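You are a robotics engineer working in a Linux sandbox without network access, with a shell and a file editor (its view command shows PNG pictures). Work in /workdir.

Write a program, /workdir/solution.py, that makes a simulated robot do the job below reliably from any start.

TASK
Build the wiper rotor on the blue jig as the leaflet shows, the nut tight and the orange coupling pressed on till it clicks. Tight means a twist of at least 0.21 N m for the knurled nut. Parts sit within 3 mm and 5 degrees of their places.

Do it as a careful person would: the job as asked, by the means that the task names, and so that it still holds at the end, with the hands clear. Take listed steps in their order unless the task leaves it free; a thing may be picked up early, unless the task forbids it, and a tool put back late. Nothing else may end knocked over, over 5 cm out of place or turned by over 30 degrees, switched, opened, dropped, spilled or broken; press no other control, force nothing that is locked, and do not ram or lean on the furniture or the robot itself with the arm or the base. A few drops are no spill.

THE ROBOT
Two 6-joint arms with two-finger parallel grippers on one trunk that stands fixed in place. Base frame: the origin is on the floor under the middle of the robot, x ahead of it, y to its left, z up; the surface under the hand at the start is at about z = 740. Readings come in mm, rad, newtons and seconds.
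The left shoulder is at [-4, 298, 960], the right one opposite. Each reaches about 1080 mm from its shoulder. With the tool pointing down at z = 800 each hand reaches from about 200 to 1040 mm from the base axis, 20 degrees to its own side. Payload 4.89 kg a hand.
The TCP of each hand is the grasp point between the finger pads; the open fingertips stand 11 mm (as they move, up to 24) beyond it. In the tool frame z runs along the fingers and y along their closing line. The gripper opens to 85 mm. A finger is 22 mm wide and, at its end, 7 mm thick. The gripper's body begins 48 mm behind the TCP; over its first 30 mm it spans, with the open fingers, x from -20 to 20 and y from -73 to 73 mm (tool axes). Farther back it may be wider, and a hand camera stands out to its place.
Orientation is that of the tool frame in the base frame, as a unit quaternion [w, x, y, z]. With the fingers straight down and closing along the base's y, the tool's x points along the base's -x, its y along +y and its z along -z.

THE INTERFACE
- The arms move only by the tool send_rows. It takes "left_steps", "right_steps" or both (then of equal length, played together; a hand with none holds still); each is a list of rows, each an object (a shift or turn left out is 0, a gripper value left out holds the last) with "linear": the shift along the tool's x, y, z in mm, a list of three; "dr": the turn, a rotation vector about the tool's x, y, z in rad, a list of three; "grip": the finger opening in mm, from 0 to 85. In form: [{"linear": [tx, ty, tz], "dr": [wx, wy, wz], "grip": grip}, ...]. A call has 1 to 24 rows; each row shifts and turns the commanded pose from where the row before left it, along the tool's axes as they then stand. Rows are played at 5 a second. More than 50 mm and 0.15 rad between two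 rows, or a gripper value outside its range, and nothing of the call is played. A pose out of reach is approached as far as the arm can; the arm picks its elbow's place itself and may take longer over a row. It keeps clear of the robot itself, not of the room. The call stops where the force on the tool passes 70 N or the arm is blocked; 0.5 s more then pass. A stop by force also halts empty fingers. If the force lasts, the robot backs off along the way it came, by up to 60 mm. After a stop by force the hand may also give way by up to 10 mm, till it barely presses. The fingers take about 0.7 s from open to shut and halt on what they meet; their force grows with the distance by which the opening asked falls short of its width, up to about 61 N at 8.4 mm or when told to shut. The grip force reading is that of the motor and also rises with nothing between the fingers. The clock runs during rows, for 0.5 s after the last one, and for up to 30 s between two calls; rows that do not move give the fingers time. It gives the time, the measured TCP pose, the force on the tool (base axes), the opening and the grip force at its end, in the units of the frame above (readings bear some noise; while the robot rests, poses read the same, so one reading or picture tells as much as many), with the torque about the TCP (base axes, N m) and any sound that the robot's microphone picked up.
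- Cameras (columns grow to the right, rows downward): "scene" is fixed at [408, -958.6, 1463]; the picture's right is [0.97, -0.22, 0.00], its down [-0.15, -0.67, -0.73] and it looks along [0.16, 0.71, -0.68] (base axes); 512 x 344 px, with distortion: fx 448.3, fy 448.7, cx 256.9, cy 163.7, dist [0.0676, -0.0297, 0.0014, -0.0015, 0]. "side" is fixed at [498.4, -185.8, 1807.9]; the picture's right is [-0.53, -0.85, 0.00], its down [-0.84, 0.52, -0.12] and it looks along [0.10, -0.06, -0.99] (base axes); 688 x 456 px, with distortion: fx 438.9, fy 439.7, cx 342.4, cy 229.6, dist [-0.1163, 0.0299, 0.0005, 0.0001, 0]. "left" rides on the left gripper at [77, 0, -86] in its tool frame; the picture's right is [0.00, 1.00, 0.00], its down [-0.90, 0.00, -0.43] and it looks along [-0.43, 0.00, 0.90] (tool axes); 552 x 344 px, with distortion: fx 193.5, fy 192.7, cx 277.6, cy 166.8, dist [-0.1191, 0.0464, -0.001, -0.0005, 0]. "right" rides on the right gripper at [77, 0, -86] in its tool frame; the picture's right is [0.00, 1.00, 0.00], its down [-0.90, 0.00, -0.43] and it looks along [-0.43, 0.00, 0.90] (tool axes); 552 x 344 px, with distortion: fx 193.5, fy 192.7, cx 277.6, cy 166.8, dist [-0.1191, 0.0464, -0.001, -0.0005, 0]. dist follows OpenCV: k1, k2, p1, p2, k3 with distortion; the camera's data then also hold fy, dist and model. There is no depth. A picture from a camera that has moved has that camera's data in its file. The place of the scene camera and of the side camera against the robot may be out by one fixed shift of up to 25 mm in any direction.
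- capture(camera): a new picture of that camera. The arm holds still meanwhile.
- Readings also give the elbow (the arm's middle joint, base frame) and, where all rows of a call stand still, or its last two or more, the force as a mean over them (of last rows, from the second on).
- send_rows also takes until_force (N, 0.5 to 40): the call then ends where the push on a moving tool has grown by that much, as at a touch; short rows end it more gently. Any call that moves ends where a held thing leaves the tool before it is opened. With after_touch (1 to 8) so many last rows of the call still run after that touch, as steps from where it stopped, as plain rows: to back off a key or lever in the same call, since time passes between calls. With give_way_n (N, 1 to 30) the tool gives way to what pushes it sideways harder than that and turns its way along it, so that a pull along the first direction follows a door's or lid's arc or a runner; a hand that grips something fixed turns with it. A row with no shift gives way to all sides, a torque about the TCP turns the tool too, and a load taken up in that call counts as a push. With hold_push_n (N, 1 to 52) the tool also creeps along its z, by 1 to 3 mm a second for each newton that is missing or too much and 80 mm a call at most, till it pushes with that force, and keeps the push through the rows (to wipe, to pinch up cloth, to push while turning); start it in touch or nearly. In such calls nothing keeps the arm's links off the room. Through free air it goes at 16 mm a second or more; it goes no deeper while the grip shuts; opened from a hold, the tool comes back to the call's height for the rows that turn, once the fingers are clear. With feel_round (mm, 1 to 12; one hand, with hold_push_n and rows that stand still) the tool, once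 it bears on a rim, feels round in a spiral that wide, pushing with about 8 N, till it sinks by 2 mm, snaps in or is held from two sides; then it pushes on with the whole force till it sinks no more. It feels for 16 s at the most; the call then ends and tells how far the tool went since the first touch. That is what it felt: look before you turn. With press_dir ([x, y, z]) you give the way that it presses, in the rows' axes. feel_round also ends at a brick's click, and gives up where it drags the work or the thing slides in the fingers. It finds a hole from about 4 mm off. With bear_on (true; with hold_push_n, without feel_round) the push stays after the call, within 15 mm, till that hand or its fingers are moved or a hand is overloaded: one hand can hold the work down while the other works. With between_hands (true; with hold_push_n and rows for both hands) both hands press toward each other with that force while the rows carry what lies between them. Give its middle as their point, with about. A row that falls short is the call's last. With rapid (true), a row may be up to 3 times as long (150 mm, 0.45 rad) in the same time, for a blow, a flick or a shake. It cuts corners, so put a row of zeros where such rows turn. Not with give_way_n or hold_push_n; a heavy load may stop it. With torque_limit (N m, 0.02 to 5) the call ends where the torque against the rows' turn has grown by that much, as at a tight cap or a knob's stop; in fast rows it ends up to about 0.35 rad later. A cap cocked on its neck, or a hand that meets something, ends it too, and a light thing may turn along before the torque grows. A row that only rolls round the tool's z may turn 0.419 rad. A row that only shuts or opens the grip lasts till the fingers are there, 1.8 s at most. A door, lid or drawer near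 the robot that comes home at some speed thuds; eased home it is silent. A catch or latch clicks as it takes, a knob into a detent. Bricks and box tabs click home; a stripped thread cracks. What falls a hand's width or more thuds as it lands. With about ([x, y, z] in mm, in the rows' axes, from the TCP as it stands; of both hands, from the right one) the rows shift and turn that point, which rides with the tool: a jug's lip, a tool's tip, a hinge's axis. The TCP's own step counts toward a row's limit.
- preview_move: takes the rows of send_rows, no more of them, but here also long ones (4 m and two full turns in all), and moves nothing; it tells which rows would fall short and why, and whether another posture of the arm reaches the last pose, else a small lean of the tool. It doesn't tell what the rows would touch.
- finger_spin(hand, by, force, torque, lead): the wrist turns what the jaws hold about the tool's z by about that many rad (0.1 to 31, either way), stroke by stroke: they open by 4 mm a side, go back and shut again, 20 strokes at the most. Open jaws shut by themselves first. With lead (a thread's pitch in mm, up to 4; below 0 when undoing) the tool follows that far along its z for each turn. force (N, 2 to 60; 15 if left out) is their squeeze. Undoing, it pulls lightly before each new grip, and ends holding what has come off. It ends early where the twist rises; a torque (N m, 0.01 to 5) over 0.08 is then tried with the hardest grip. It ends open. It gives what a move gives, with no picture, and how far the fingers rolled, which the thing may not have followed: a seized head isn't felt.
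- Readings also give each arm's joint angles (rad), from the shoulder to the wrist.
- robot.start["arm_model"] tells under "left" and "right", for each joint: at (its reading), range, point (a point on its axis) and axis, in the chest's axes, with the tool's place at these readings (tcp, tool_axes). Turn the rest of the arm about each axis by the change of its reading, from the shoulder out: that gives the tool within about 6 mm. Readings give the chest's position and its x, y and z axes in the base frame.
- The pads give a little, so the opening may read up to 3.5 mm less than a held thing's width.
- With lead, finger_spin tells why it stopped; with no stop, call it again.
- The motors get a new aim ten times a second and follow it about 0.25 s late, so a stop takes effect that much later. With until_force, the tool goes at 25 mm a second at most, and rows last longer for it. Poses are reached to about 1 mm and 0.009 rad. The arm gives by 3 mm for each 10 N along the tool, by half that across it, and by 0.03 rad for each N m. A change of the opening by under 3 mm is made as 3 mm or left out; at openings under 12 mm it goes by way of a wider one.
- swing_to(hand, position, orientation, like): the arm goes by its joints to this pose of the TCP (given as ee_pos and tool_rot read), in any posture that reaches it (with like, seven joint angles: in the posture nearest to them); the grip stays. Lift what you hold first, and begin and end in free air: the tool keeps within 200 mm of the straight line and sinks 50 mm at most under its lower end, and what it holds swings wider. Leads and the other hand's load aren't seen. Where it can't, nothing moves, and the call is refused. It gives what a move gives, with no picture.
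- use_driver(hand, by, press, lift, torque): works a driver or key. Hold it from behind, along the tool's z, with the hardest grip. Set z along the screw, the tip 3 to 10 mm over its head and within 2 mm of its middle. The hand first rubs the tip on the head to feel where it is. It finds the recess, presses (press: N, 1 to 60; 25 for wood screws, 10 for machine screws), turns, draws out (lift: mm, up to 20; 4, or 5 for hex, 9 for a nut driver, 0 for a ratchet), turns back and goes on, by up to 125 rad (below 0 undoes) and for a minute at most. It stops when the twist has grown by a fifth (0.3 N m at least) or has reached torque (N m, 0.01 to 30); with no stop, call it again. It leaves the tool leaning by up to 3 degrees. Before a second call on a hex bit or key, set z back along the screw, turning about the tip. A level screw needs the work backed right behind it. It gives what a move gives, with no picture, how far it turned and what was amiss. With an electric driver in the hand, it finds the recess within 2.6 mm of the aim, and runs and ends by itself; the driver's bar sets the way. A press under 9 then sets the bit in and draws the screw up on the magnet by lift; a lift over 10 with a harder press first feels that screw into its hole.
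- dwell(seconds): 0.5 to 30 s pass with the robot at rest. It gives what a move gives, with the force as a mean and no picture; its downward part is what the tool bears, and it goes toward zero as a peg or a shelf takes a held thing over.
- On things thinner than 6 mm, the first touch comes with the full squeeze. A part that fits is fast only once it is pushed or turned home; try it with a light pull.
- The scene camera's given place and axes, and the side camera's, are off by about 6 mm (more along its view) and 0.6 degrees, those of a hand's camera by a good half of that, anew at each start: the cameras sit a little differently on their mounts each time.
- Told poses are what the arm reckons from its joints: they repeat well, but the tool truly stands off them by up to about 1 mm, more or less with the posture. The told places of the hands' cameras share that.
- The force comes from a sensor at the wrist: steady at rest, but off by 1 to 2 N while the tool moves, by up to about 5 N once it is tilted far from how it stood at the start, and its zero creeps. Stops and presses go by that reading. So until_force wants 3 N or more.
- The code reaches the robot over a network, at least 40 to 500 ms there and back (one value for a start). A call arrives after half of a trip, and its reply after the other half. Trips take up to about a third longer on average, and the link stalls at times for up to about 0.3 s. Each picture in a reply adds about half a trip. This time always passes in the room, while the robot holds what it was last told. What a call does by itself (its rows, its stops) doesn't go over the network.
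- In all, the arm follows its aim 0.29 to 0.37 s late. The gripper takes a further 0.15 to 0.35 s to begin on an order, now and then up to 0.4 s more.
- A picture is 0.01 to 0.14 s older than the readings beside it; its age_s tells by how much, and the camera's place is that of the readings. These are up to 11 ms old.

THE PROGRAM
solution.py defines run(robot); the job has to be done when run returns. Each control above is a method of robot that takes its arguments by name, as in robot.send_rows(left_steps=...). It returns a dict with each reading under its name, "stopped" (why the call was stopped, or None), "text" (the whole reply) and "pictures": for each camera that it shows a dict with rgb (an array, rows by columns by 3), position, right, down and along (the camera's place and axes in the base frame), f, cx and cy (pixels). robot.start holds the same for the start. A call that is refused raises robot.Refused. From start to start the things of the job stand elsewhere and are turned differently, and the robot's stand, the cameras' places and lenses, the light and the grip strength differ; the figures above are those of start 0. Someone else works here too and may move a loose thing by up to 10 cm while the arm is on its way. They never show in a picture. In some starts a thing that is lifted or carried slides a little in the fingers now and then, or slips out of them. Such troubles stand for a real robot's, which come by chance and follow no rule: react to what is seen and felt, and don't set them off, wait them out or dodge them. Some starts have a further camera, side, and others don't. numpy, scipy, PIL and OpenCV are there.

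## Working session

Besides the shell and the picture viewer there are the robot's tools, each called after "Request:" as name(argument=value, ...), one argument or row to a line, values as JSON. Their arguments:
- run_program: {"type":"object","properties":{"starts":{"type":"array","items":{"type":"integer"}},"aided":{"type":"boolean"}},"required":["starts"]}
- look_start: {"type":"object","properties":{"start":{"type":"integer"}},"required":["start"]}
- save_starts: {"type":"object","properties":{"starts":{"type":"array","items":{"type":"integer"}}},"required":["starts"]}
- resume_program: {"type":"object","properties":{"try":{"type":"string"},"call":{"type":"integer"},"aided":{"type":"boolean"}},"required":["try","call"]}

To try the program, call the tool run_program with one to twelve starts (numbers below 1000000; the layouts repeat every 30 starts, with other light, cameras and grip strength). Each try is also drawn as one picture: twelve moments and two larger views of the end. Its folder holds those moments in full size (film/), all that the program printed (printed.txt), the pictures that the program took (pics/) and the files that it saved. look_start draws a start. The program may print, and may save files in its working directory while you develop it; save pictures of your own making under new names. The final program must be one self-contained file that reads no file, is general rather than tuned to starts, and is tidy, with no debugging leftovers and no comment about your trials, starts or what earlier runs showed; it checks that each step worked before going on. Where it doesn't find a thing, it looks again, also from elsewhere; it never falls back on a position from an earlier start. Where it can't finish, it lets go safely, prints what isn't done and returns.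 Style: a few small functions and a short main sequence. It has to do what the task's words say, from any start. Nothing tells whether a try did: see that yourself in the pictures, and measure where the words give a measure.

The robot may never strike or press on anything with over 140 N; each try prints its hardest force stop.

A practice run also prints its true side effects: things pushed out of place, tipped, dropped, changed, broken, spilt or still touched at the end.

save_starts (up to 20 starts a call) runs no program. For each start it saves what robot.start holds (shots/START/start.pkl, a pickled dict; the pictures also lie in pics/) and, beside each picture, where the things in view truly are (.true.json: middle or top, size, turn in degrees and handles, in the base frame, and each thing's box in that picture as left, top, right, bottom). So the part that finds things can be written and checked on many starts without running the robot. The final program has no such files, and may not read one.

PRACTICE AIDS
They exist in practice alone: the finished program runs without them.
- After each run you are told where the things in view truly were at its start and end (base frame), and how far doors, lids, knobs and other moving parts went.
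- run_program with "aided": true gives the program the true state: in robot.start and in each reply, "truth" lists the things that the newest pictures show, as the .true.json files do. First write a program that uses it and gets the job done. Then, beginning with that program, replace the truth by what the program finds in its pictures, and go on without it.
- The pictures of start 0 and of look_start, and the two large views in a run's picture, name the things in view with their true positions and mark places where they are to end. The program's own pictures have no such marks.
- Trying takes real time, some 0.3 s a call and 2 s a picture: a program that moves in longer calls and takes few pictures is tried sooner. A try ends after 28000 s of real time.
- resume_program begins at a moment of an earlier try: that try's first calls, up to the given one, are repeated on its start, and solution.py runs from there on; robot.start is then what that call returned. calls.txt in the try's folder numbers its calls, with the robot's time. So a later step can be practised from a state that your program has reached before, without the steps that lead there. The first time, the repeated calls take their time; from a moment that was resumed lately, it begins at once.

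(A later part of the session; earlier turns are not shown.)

View /workdir/v/side_0.png

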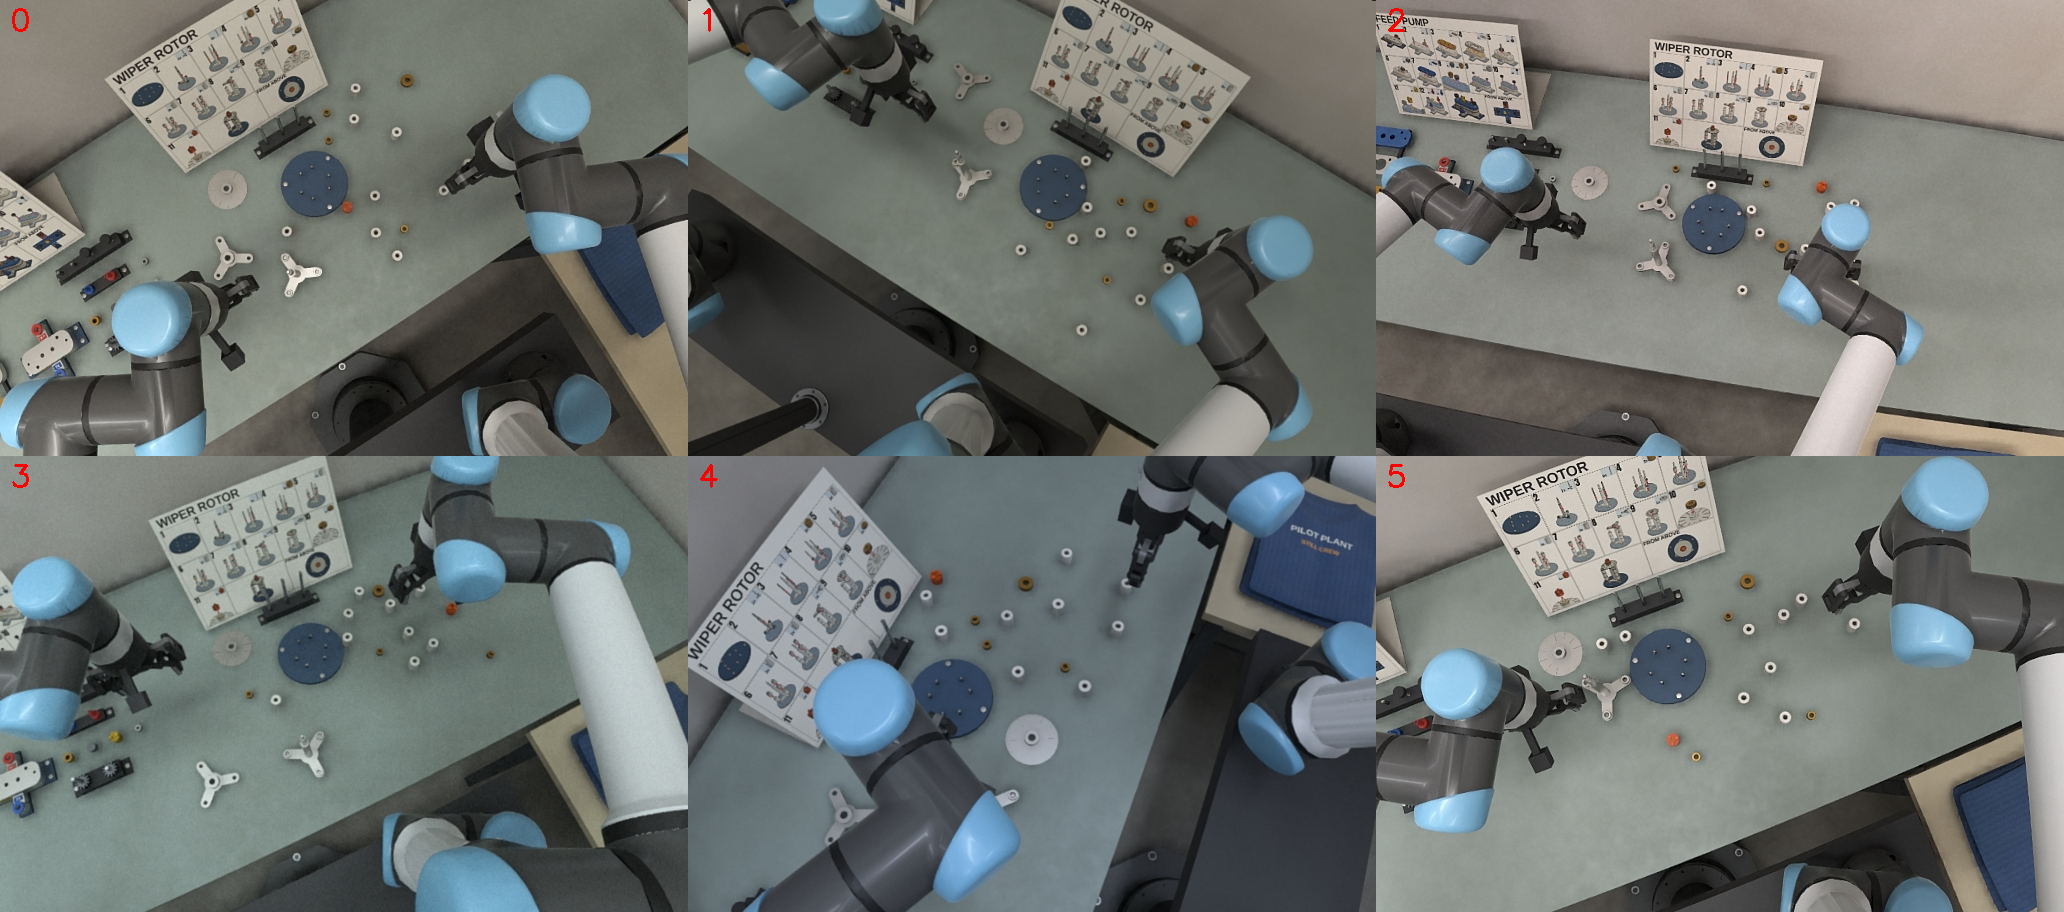

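```bash
cd /workdir; cat > lib0.py <<'E'
import numpy as np, cv2, pickle, json, glob
def proj(p,X):
    X=np.asarray(X,float)-np.array(p['position'])
    z=X@np.array(p['along']); x=X@np.array(p['right'])/z; y=X@np.array(p['down'])/z
    k1,k2,p1,p2,k3=p['dist']; r2=x*x+y*y; d=1+k1*r2+k2*r2*r2+k3*r2**3
    return np.stack([p['f']*(x*d+2*p1*x*y+p2*(r2+2*x*x))+p['cx'],p['fy']*(y*d+p1*(r2+2*y*y)+2*p2*x*y)+p['cy']],-1)
def ortho(p,x0,x1,y0,y1,z,res):
    xs=np.arange(x1,x0,-res); ys=np.arange(y1,y0,-res)
    X,Y=np.meshgrid(xs,ys,indexing='ij')
    uv=proj(p,np.stack([X,Y,np.full_like(X,z)],-1)).astype(np.float32)
    return cv2.remap(p['rgb'],uv[...,0],uv[...,1],cv2.INTER_CUBIC)
def start(s): return pickle.load(open(f'/workdir/shots/{s}/start.pkl','rb'))
def truth(s):
    T={}
    for f in glob.glob(f'/workdir/shots/{s}/pics/*.true.json'):
        for t in json.load(open(f))['things']: T[(t['name'],tuple(t['centre']))]=t
    return list(T.values())
def loadpic(path):
    p=json.load(open(path.replace('.png','.json'))); p['rgb']=cv2.imread(path)[...,::-1].copy()
    for k in ['position','right','down','along','dist']: p[k]=np.array(p[k],float)
    return p
E
python3 - <<'E'
from lib0 import *
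for k in range(3):
    ims=[]
    for s in range(k*10,k*10+10):
        im=ortho(start(s)['pictures']['side'],350,1050,-800,300,740,1.7)[...,::-1].copy()
        cv2.putText(im,str(s),(10,30),0,1,(0,0,255),2); ims.append(im)
    ims+= [ims[0]*0]*2
    cv2.imwrite(f'v/o_{k}.png',np.vstack([np.hstack(ims[i:i+3]) for i in range(0,12,3)]))
A={}
for s in range(30):
    T=truth(s)
    print(s,[ (t['centre'],t['yaw']) for t in T if t['name']=='rotor shaft'],sorted([(t['centre'],t['yaw']) for t in T if t['name']=='guide rod']))
    for t in T: A.setdefault(t['name'],[]).append(t['centre'])
for k,v in A.items(): print(k,np.min(v,0),np.max(v,0))
E
```

```text
0 [([556.0, -111.0, 832.0], 154.0)] [([865.0, -295.0, 811.0], -90.0), ([865.0, -250.0, 811.0], -90.0), ([865.0, -205.0, 811.0], -90.0)]
1 [([545.0, 0.0, 832.0], -20.0)] [([765.0, -245.0, 811.0], -90.0), ([765.0, -200.0, 811.0], -90.0), ([765.0, -155.0, 811.0], -90.0)]
2 [([590.0, -140.0, 832.0], 141.0)] [([865.0, -295.0, 811.0], -90.0), ([865.0, -250.0, 811.0], -90.0), ([865.0, -205.0, 811.0], -90.0)]
3 [([384.0, -195.0, 832.0], 95.0)] [([765.0, -345.0, 811.0], -90.0), ([765.0, -300.0, 811.0], -90.0), ([765.0, -255.0, 811.0], -90.0)]
4 [([533.0, -40.0, 832.0], -103.0)] [([815.0, -245.0, 811.0], -90.0), ([815.0, -200.0, 811.0], -90.0), ([815.0, -155.0, 811.0], -90.0)]
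5 [([606.0, -55.0, 832.0], 73.0)] [([765.0, -245.0, 811.0], -90.0), ([765.0, -200.0, 811.0], -90.0), ([765.0, -155.0, 811.0], -90.0)]
6 [([644.0, -103.0, 832.0], -60.0)] [([965.0, -245.0, 811.0], -90.0), ([965.0, -200.0, 811.0], -90.0), ([965.0, -155.0, 811.0], -90.0)]
7 [([524.0, 163.0, 832.0], 36.0)] [([765.0, -245.0, 811.0], -90.0), ([765.0, -200.0, 811.0], -90.0), ([765.0, -155.0, 811.0], -90.0)]
8 [([564.0, -88.0, 832.0], 134.0)] [([815.0, -245.0, 811.0], -90.0), ([815.0, -200.0, 811.0], -90.0), ([815.0, -155.0, 811.0], -90.0)]
9 [([567.0, -50.0, 832.0], 124.0)] [([815.0, -245.0, 811.0], -90.0), ([815.0, -200.0, 811.0], -90.0), ([815.0, -155.0, 811.0], -90.0)]
10 [([477.0, -241.0, 832.0], -23.0)] [([815.0, -245.0, 811.0], -90.0), ([815.0, -200.0, 811.0], -90.0), ([815.0, -155.0, 811.0], -90.0)]
11 [([405.0, 12.0, 832.0], 66.0)] [([715.0, -345.0, 811.0], -90.0), ([715.0, -300.0, 811.0], -90.0), ([715.0, -255.0, 811.0], -90.0)]
12 [([566.0, -28.0, 832.0], 178.0)] [([765.0, -245.0, 811.0], -90.0), ([765.0, -200.0, 811.0], -90.0), ([765.0, -155.0, 811.0], -90.0)]
13 [([425.0, -97.0, 832.0], -117.0)] [([815.0, -245.0, 811.0], -90.0), ([815.0, -200.0, 811.0], -90.0), ([815.0, -155.0, 811.0], -90.0)]
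14 [([360.0, -231.0, 832.0], 24.0)] [([715.0, -295.0, 811.0], -90.0), ([715.0, -250.0, 811.0], -90.0), ([715.0, -205.0, 811.0], -90.0)]
15 [([625.0, -58.0, 832.0], -56.0)] [([815.0, -245.0, 811.0], -90.0), ([815.0, -200.0, 811.0], -90.0), ([815.0, -155.0, 811.0], -90.0)]
16 [([656.0, -1.0, 832.0], 110.0)] [([865.0, -245.0, 811.0], -90.0), ([865.0, -200.0, 811.0], -90.0), ([865.0, -155.0, 811.0], -90.0)]
17 [([508.0, -73.0, 832.0], -174.0)] [([765.0, -245.0, 811.0], -90.0), ([765.0, -200.0, 811.0], -90.0), ([765.0, -155.0, 811.0], -90.0)]
18 [([645.0, 47.0, 832.0], -115.0)] [([865.0, -245.0, 811.0], -90.0), ([865.0, -200.0, 811.0], -90.0), ([865.0, -155.0, 811.0], -90.0)]
19 [([714.0, -126.0, 832.0], 4.0)] [([865.0, -345.0, 811.0], -90.0), ([865.0, -300.0, 811.0], -90.0), ([865.0, -255.0, 811.0], -90.0)]
20 [([670.0, 9.0, 832.0], -97.0)] [([815.0, -345.0, 811.0], -90.0), ([815.0, -300.0, 811.0], -90.0), ([815.0, -255.0, 811.0], -90.0)]
21 [([596.0, -30.0, 832.0], 100.0)] [([815.0, -245.0, 811.0], -90.0), ([815.0, -200.0, 811.0], -90.0), ([815.0, -155.0, 811.0], -90.0)]
22 [([534.0, -106.0, 832.0], -138.0)] [([765.0, -245.0, 811.0], -90.0), ([765.0, -200.0, 811.0], -90.0), ([765.0, -155.0, 811.0], -90.0)]
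23 [([672.0, -43.0, 832.0], -107.0)] [([815.0, -245.0, 811.0], -90.0), ([815.0, -200.0, 811.0], -90.0), ([815.0, -155.0, 811.0], -90.0)]
24 [([658.0, -41.0, 832.0], 179.0)] [([865.0, -245.0, 811.0], -90.0), ([865.0, -200.0, 811.0], -90.0), ([865.0, -155.0, 811.0], -90.0)]
25 [([596.0, 52.0, 832.0], -97.0)] [([865.0, -345.0, 811.0], -90.0), ([865.0, -300.0, 811.0], -90.0), ([865.0, -255.0, 811.0], -90.0)]
26 [([671.0, -45.0, 832.0], -74.0)] [([965.0, -245.0, 811.0], -90.0), ([965.0, -200.0, 811.0], -90.0), ([965.0, -155.0, 811.0], -90.0)]
27 [([651.0, -119.0, 832.0], -16.0)] [([865.0, -345.0, 811.0], -90.0), ([865.0, -300.0, 811.0], -90.0), ([865.0, -255.0, 811.0], -90.0)]
28 [([615.0, -62.0, 832.0], 5.0)] [([765.0, -245.0, 811.0], -90.0), ([765.0, -200.0, 811.0], -90.0), ([765.0, -155.0, 811.0], -90.0)]
29 [([538.0, -175.0, 832.0], -135.0)] [([865.0, -295.0, 811.0], -90.0), ([865.0, -250.0, 811.0], -90.0), ([865.0, -205.0, 811.0], -90.0)]
rotor shaft [ 360. -241.  832.] [714. 163. 832.]
guide rod [ 715. -345.  811.] [ 965. -155.  811.]
thrust bush [ 388. -702.  746.] [919. -44. 746.]
wiper roller [ 358. -711.  756.] [1021.  -79.  756.]
```

View /workdir/v/o_0.png

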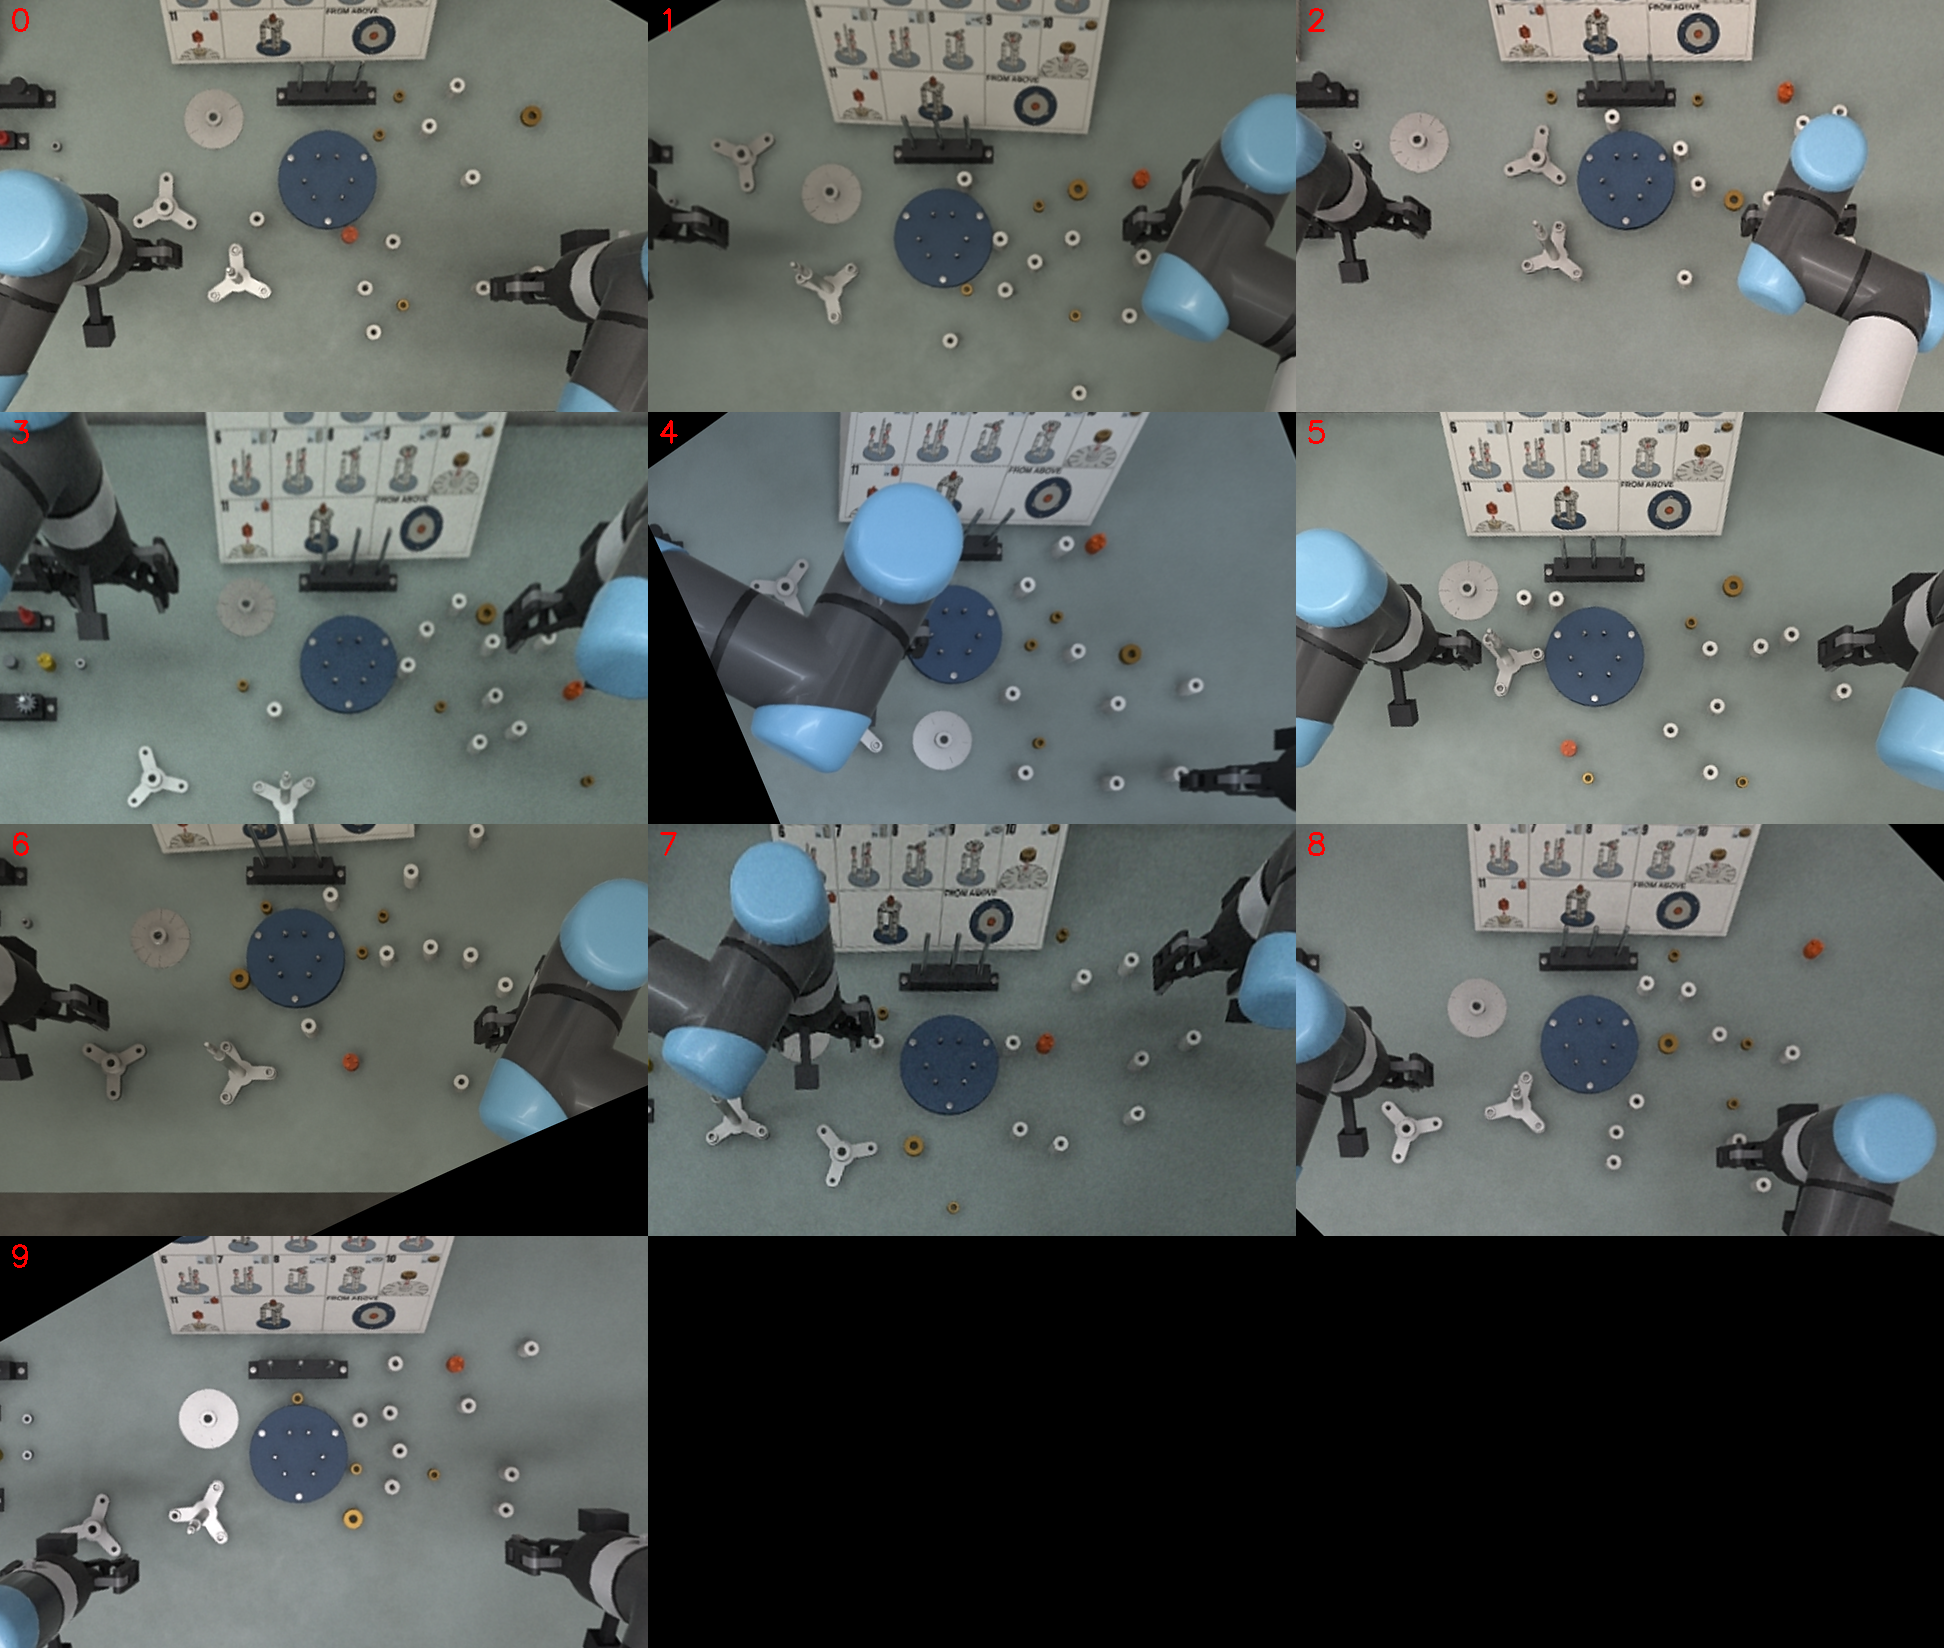

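View /workdir/v/o_1.png

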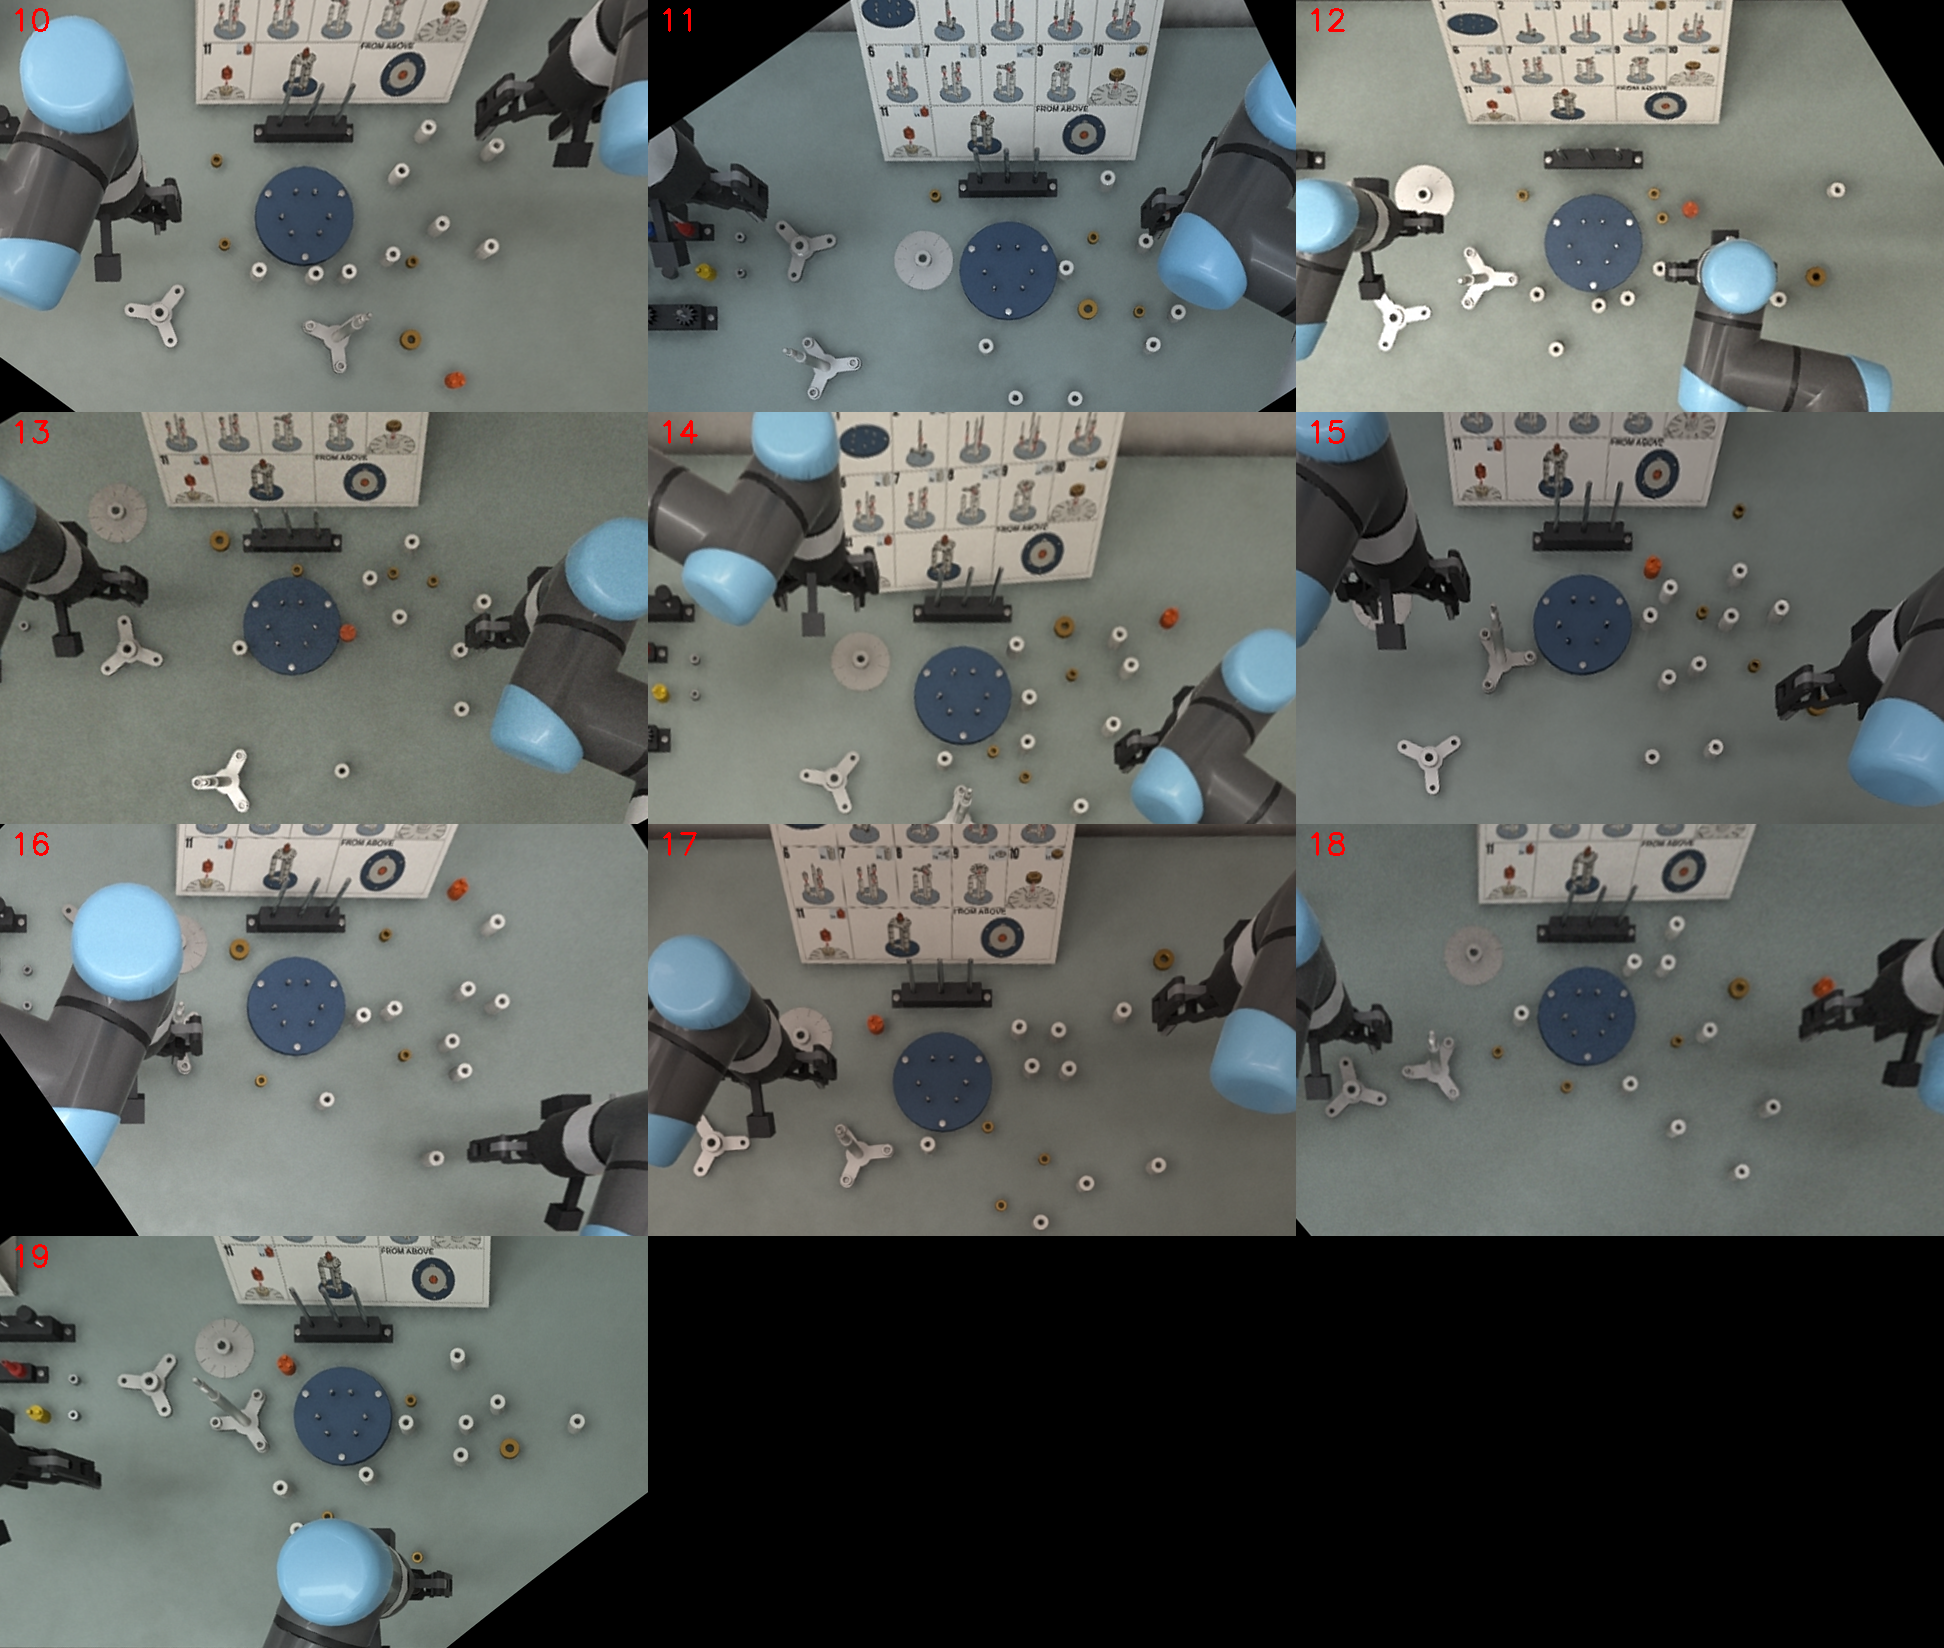

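View /workdir/v/o_2.png

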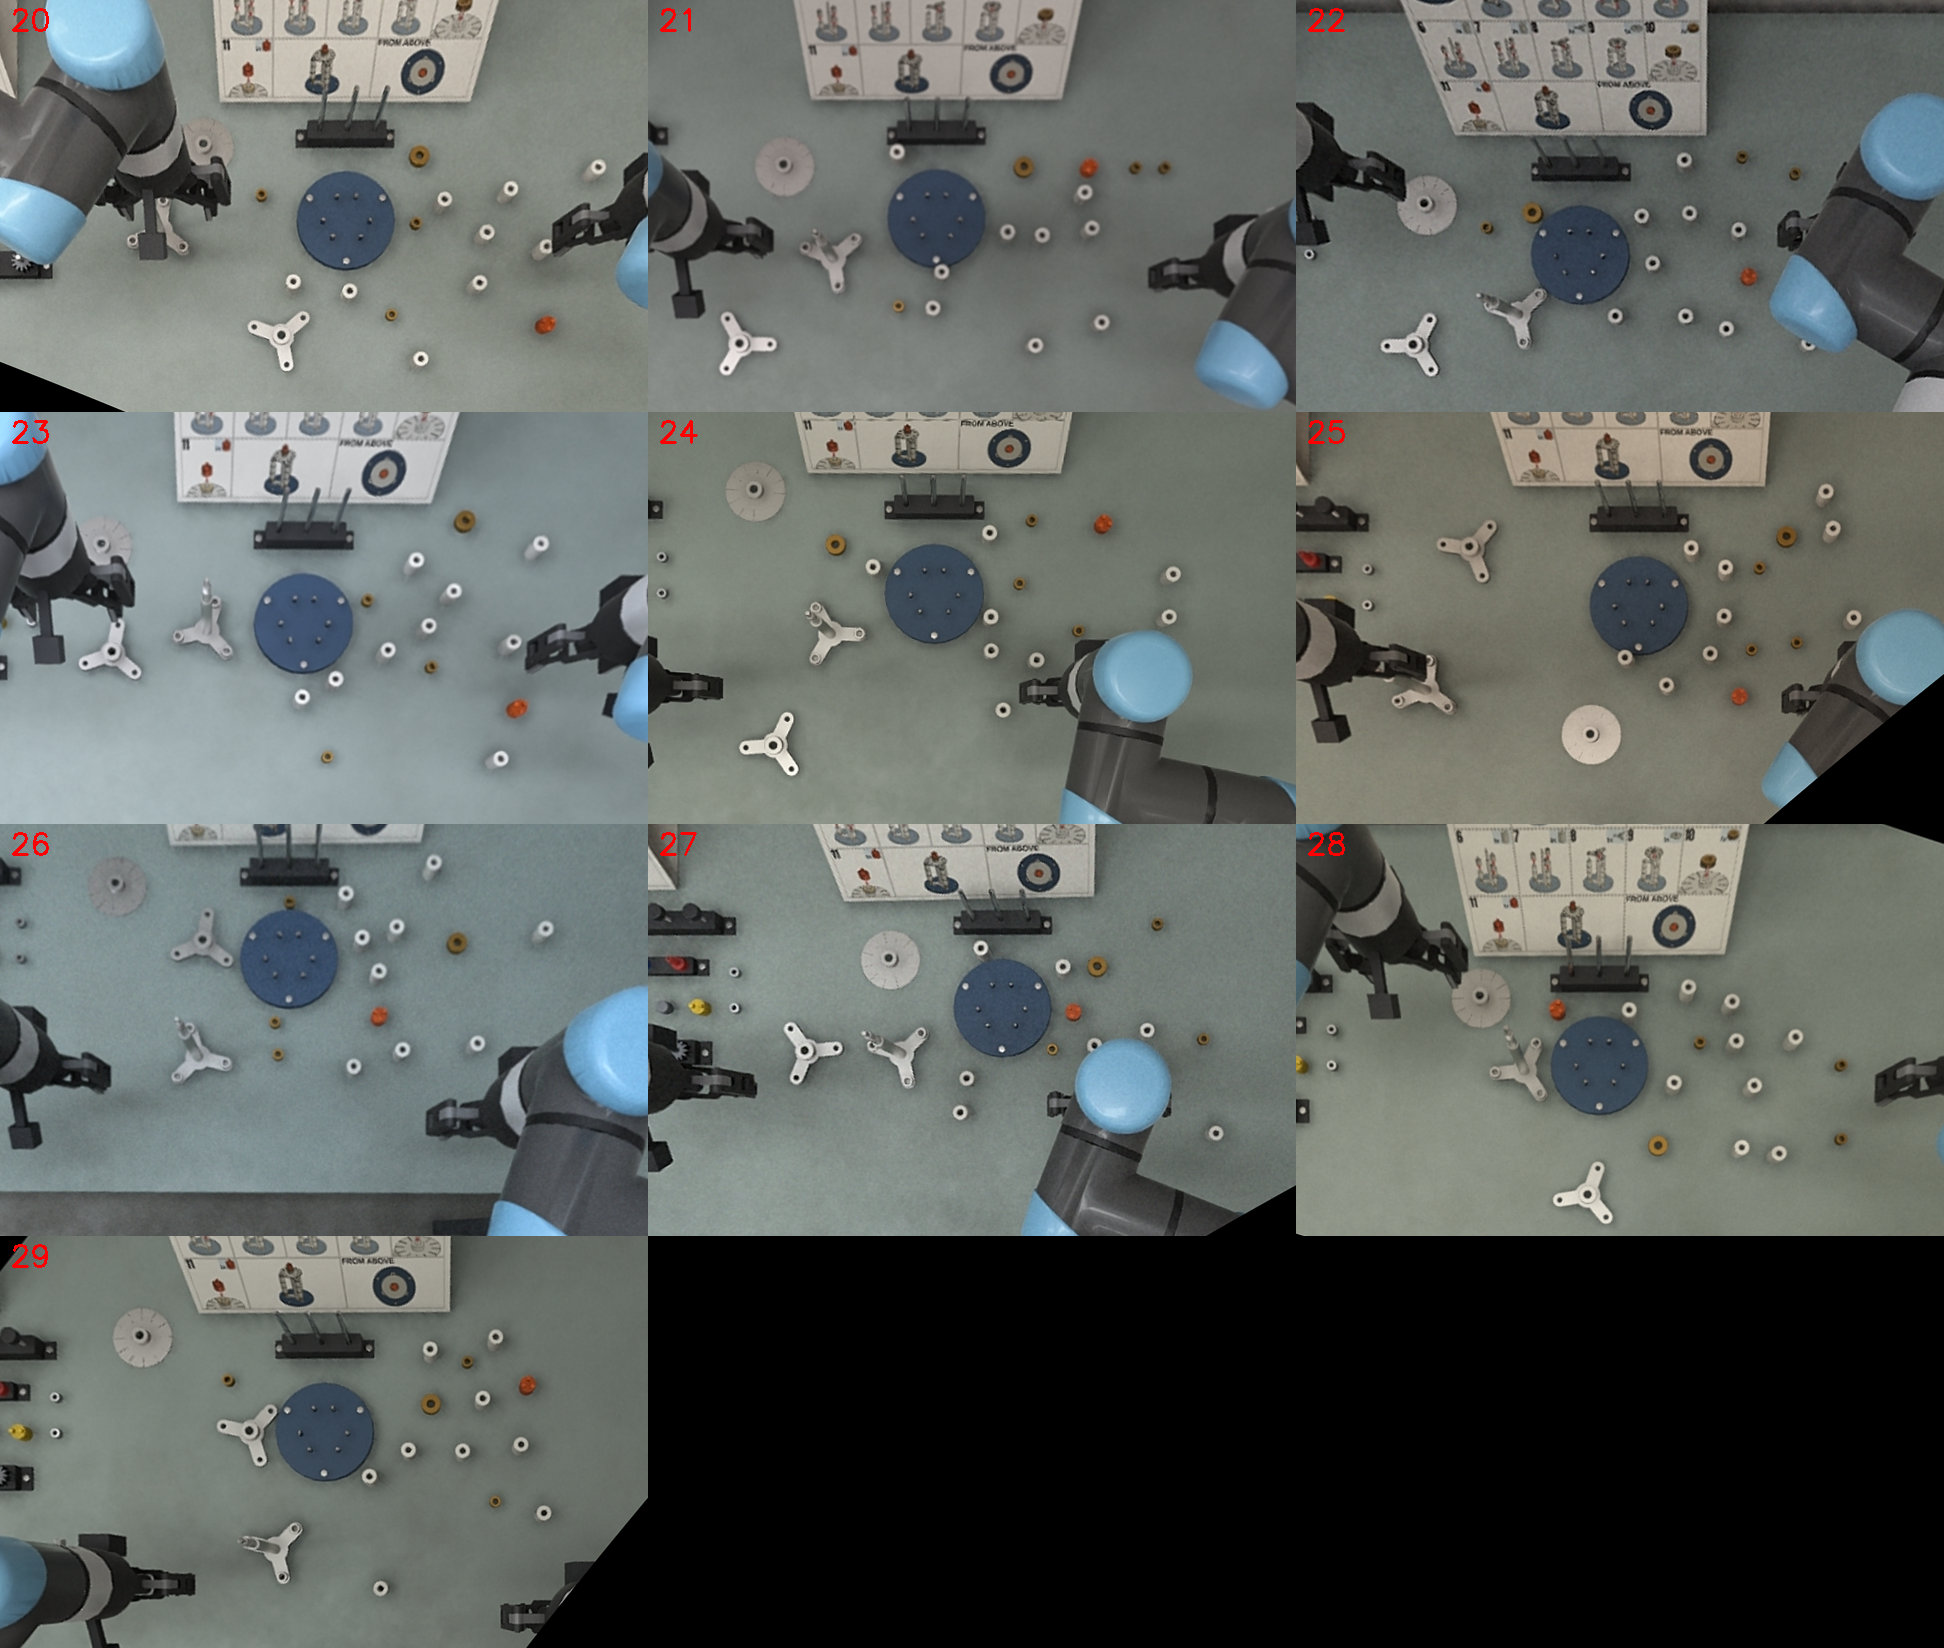

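```bash
cd /workdir
cat > base.py <<'E'
import numpy as np, cv2, pickle, time
from scipy.spatial.transform import Rotation as Rot
DOWN=np.diag([-1.,1.,-1.])
def Rz(a): return Rot.from_rotvec([0,0,a]).as_matrix()
def Ry(a): return Rot.from_rotvec([0,a,0]).as_matrix()
def Rx(a): return Rot.from_rotvec([a,0,0]).as_matrix()
class Arm:
    def __init__(s,robot,side):
        s.robot=robot; s.side=side; s.take(robot.start); s.n=0
    def take(s,r):
        s.r=r; s.p=np.array(r[s.side+'_ee_pos'],float); q=r[s.side+'_tool_rot']
        s.R=Rot.from_quat([q[1],q[2],q[3],q[0]]).as_matrix(); s.w=r[s.side+'_grip_width']; s.F=np.array(r[s.side+'_ft_force'])
        return r
    def rows(s,p,R,grip=None,step=45,turn=0.14):
        d=np.array(p,float)-s.p; rv=Rot.from_matrix(s.R.T@R).as_rotvec()
        n=max(1,int(np.ceil(max(np.linalg.norm(d)/step,np.linalg.norm(rv)/turn))))
        out=[]
        for i in range(n):
            Ri=s.R@Rot.from_rotvec(rv*i/n).as_matrix()
            row={'linear':(Ri.T@d/n).tolist(),'dr':(rv/n).tolist()}
            if grip is not None: row['grip']=grip
            out.append(row)
        return out
    def send(s,rows,**k):
        return s.take(s.robot.send_rows(**{s.side+'_steps':rows},**k))
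    def go(s,p,R=None,grip=None,step=45,**k):
        R=s.R if R is None else R
        rows=s.rows(p,R,grip,step)
        for i in range(0,len(rows),24):
            r=s.send(rows[i:i+24],**k)
            if r['stopped']: break
        print('go',np.round(p,1),'->',s.p,'err',np.round(s.p-p,1),np.round(Rot.from_matrix(s.R.T@R).as_rotvec(),3),'w',s.w,'F',s.F,r['stopped'],'t',r['time'],list(r['pictures']))
        return r
    def look(s):
        r=s.take(s.robot.capture(camera=s.side)); return r['pictures'][s.side]
CAM=np.array([77.,0,-86]); ALONG=np.array([-0.43,0,0.903])
E
cat > body.py <<'E'
def run(robot):
    L=Arm(robot,'left'); A=Arm(robot,'right')
    r=L.go([500,350,1100],DOWN); print(r['text']); print(r.keys())
    A.go([A.p[0],A.p[1],1100],DOWN)
    A.go([560,-300,1100],DOWN); A.look(); print(A.r['text'])
    R=Ry(-0.35)@DOWN
    A.go([700,-300,1100],R); A.look()
    A.go([780,-300,1050],R); A.look()
    A.go([780,-200,1050],R); A.look()
    robot.capture(camera='side'); robot.capture(camera='scene')
E
cat base.py body.py > solution.py
```

```text
(no output)
```

Request:
run_program(
  starts=[11],
  aided=true,
)

```text
start 11: the program crashed; ended at 7 s after 4 calls; force stops 0; side effects: none; picture: runs/003_start11/film.png
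truly, at the start (base frame, mm): rotor shaft middle [405.0, 12.0, 832.0], turned 66.0 degrees; guide rod middle [715.0, -255.0, 811.0], turned -90.0 degrees; thrust bush middle [702.0, -178.0, 746.0], turned -41.0 degrees; wiper roller middle [360.0, -311.0, 756.0], turned -67.0 degrees; wiper roller middle [615.0, -525.0, 756.0], turned 138.0 degrees; wiper roller middle [358.0, -408.0, 756.0], turned 66.0 degrees; guide rod middle [715.0, -300.0, 811.0], turned -90.0 degrees; thrust bush middle [504.0, -518.0, 746.0], turned 11.0 degrees; wiper roller middle [445.0, -263.0, 756.0], turned 23.0 degrees; wiper roller middle [446.0, -536.0, 756.0], turned 167.0 degrees; wiper roller middle [499.0, -577.0, 756.0], turned 154.0 degrees; guide rod middle [715.0, -345.0, 811.0], turned -90.0 degrees; thrust bush middle [629.0, -442.0, 746.0], turned 144.0 degrees; wiper roller middle [579.0, -646.0, 756.0], turned -22.0 degrees; wiper roller middle [572.0, -395.0, 756.0], turned -48.0 degrees; wiper roller middle [719.0, -464.0, 756.0], turned 119.0 degrees
truly, at the end (base frame, mm): rotor shaft middle [405.0, 12.0, 832.0], turned 66.0 degrees; guide rod middle [715.0, -255.0, 811.0], turned -90.0 degrees; thrust bush middle [702.0, -178.0, 746.0], turned -41.0 degrees; wiper roller middle [360.0, -311.0, 756.0], turned -67.0 degrees; wiper roller middle [615.0, -525.0, 756.0], turned 138.0 degrees; wiper roller middle [358.0, -408.0, 756.0], turned 66.0 degrees; guide rod middle [715.0, -300.0, 811.0], turned -90.0 degrees; thrust bush middle [504.0, -518.0, 746.0], turned 11.0 degrees; wiper roller middle [445.0, -263.0, 756.0], turned 23.0 degrees; wiper roller middle [446.0, -536.0, 756.0], turned 167.0 degrees; wiper roller middle [499.0, -577.0, 756.0], turned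 154.0 degrees; guide rod middle [715.0, -345.0, 811.0], turned -90.0 degrees; thrust bush middle [629.0, -442.0, 746.0], turned 144.0 degrees; wiper roller middle [579.0, -646.0, 756.0], turned -22.0 degrees; wiper roller middle [572.0, -395.0, 756.0], turned -48.0 degrees; wiper roller middle [719.0, -464.0, 756.0], turned 119.0 degrees
go [ 500  350 1100] -> [ 499.9  350.5 1099.7] err [-0.1  0.5 -0.3] [-0.004  0.     0.002] w 85.2 F [ 0.8 -0.8  0. ] None t 2.4 []
time: 2.4
left_ee_pos: [499.9, 350.5, 1099.7]
left_tool_rot: [0.0, -0.001, 1.0, -0.002]
left_ft_force: [0.8, -0.8, 0.0]
left_ft_torque: [0.13, 0.1, -0.01]
left_grip_width: 85.2
left_grip_force: 0.2
left_joint angles: [-0.15, -0.155, 0.0, 1.822, 1.667, 1.567, -0.15]
left_elbow: [-4.0, 402.9, 1380.1]
right_ee_pos: [550.2, -534.0, 1009.0]
right_tool_rot: [0.0, 0.0, 1.0, 0.0]
right_ft_force: [-0.1, 0.6, 0.2]
right_ft_torque: [-0.09, -0.05, 0.0]
right_grip_width: 85.2
right_grip_force: 0.1
right_joint angles: [-0.499, 0.038, 0.0, 1.88, 1.918, 1.571, -0.499]
right_elbow: [77.9, -422.1, 1385.1]
left joints allow a turn about the tool's z of: [2.793, -3.142]
chest position: [0.1, 0.2, 960.0]
chest axes: [[1.0, 0.0001, 0.0], [-0.0001, 1.0, 0.0], [0.0, 0.0, 1.0]]
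dict_keys(['stopped', 'text', 'time', 'left_ee_pos', 'left_tool_rot', 'left_ft_force', 'left_ft_torque', 'left_grip_width', 'left_grip_force', 'left_joint angles', 'left_elbow', 'right_ee_pos', 'right_tool_rot', 'right_ft_force', 'right_ft_torque', 'right_grip_width', 'right_grip_force', 'right_joint angles', 'right_elbow', "left joints allow a turn about the tool's z of", 'chest position', 'chest axes', 'truth', 'pictures'])
go [ 550.1 -534.1 1100. ] -> [ 549.9 -534.1 1100.2] err [-0.2  0.   0.2] [0.    0.002 0.   ] w 85.2 F [-0.7  0.1  0.2] None t 3.8 []
go [ 560 -300 1100] -> [ 560.1 -301.3 1099.6] err [ 0.1 -1.3 -0.4] [0. 0. 0.] w 85.2 F [-0.2 -0.3  0.8] None t 6.7 []
Traceback (most recent call last):
  File "solution.py", line 41, in run
    A.go([560,-300,1100],DOWN); A.look(); print(A.r['text'])
                                ~~~~~~^^
  File "solution.py", line 35, in look
    r=s.take(s.robot.capture(camera=s.side)); return r['pictures'][s.side]
  File "solution.py", line 11, in take
    s.r=r; s.p=np.array(r[s.side+'_ee_pos'],float); q=r[s.side+'_tool_rot']
                        ~^^^^^^^^^^^^^^^^^^
KeyError: 'right_ee_pos'
```

```bash
cd /workdir; python3 - <<'E'
s=open('base.py').read()
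s=s.replace("r=s.take(s.robot.capture(camera=s.side)); return r['pictures'][s.side]","r=s.robot.capture(camera=s.side); s.cap=r; return r['pictures'][s.side]")
open('base.py','w').write(s)
s=open('body.py').read()
s=s.replace("print(A.r['text'])","print({k:v for k,v in A.cap.items() if k not in ('pictures','truth')})").replace("; print(r['text']); print(r.keys())","")
open('body.py','w').write(s)
E
cat base.py body.py > solution.py
```

```text
(no output)
```

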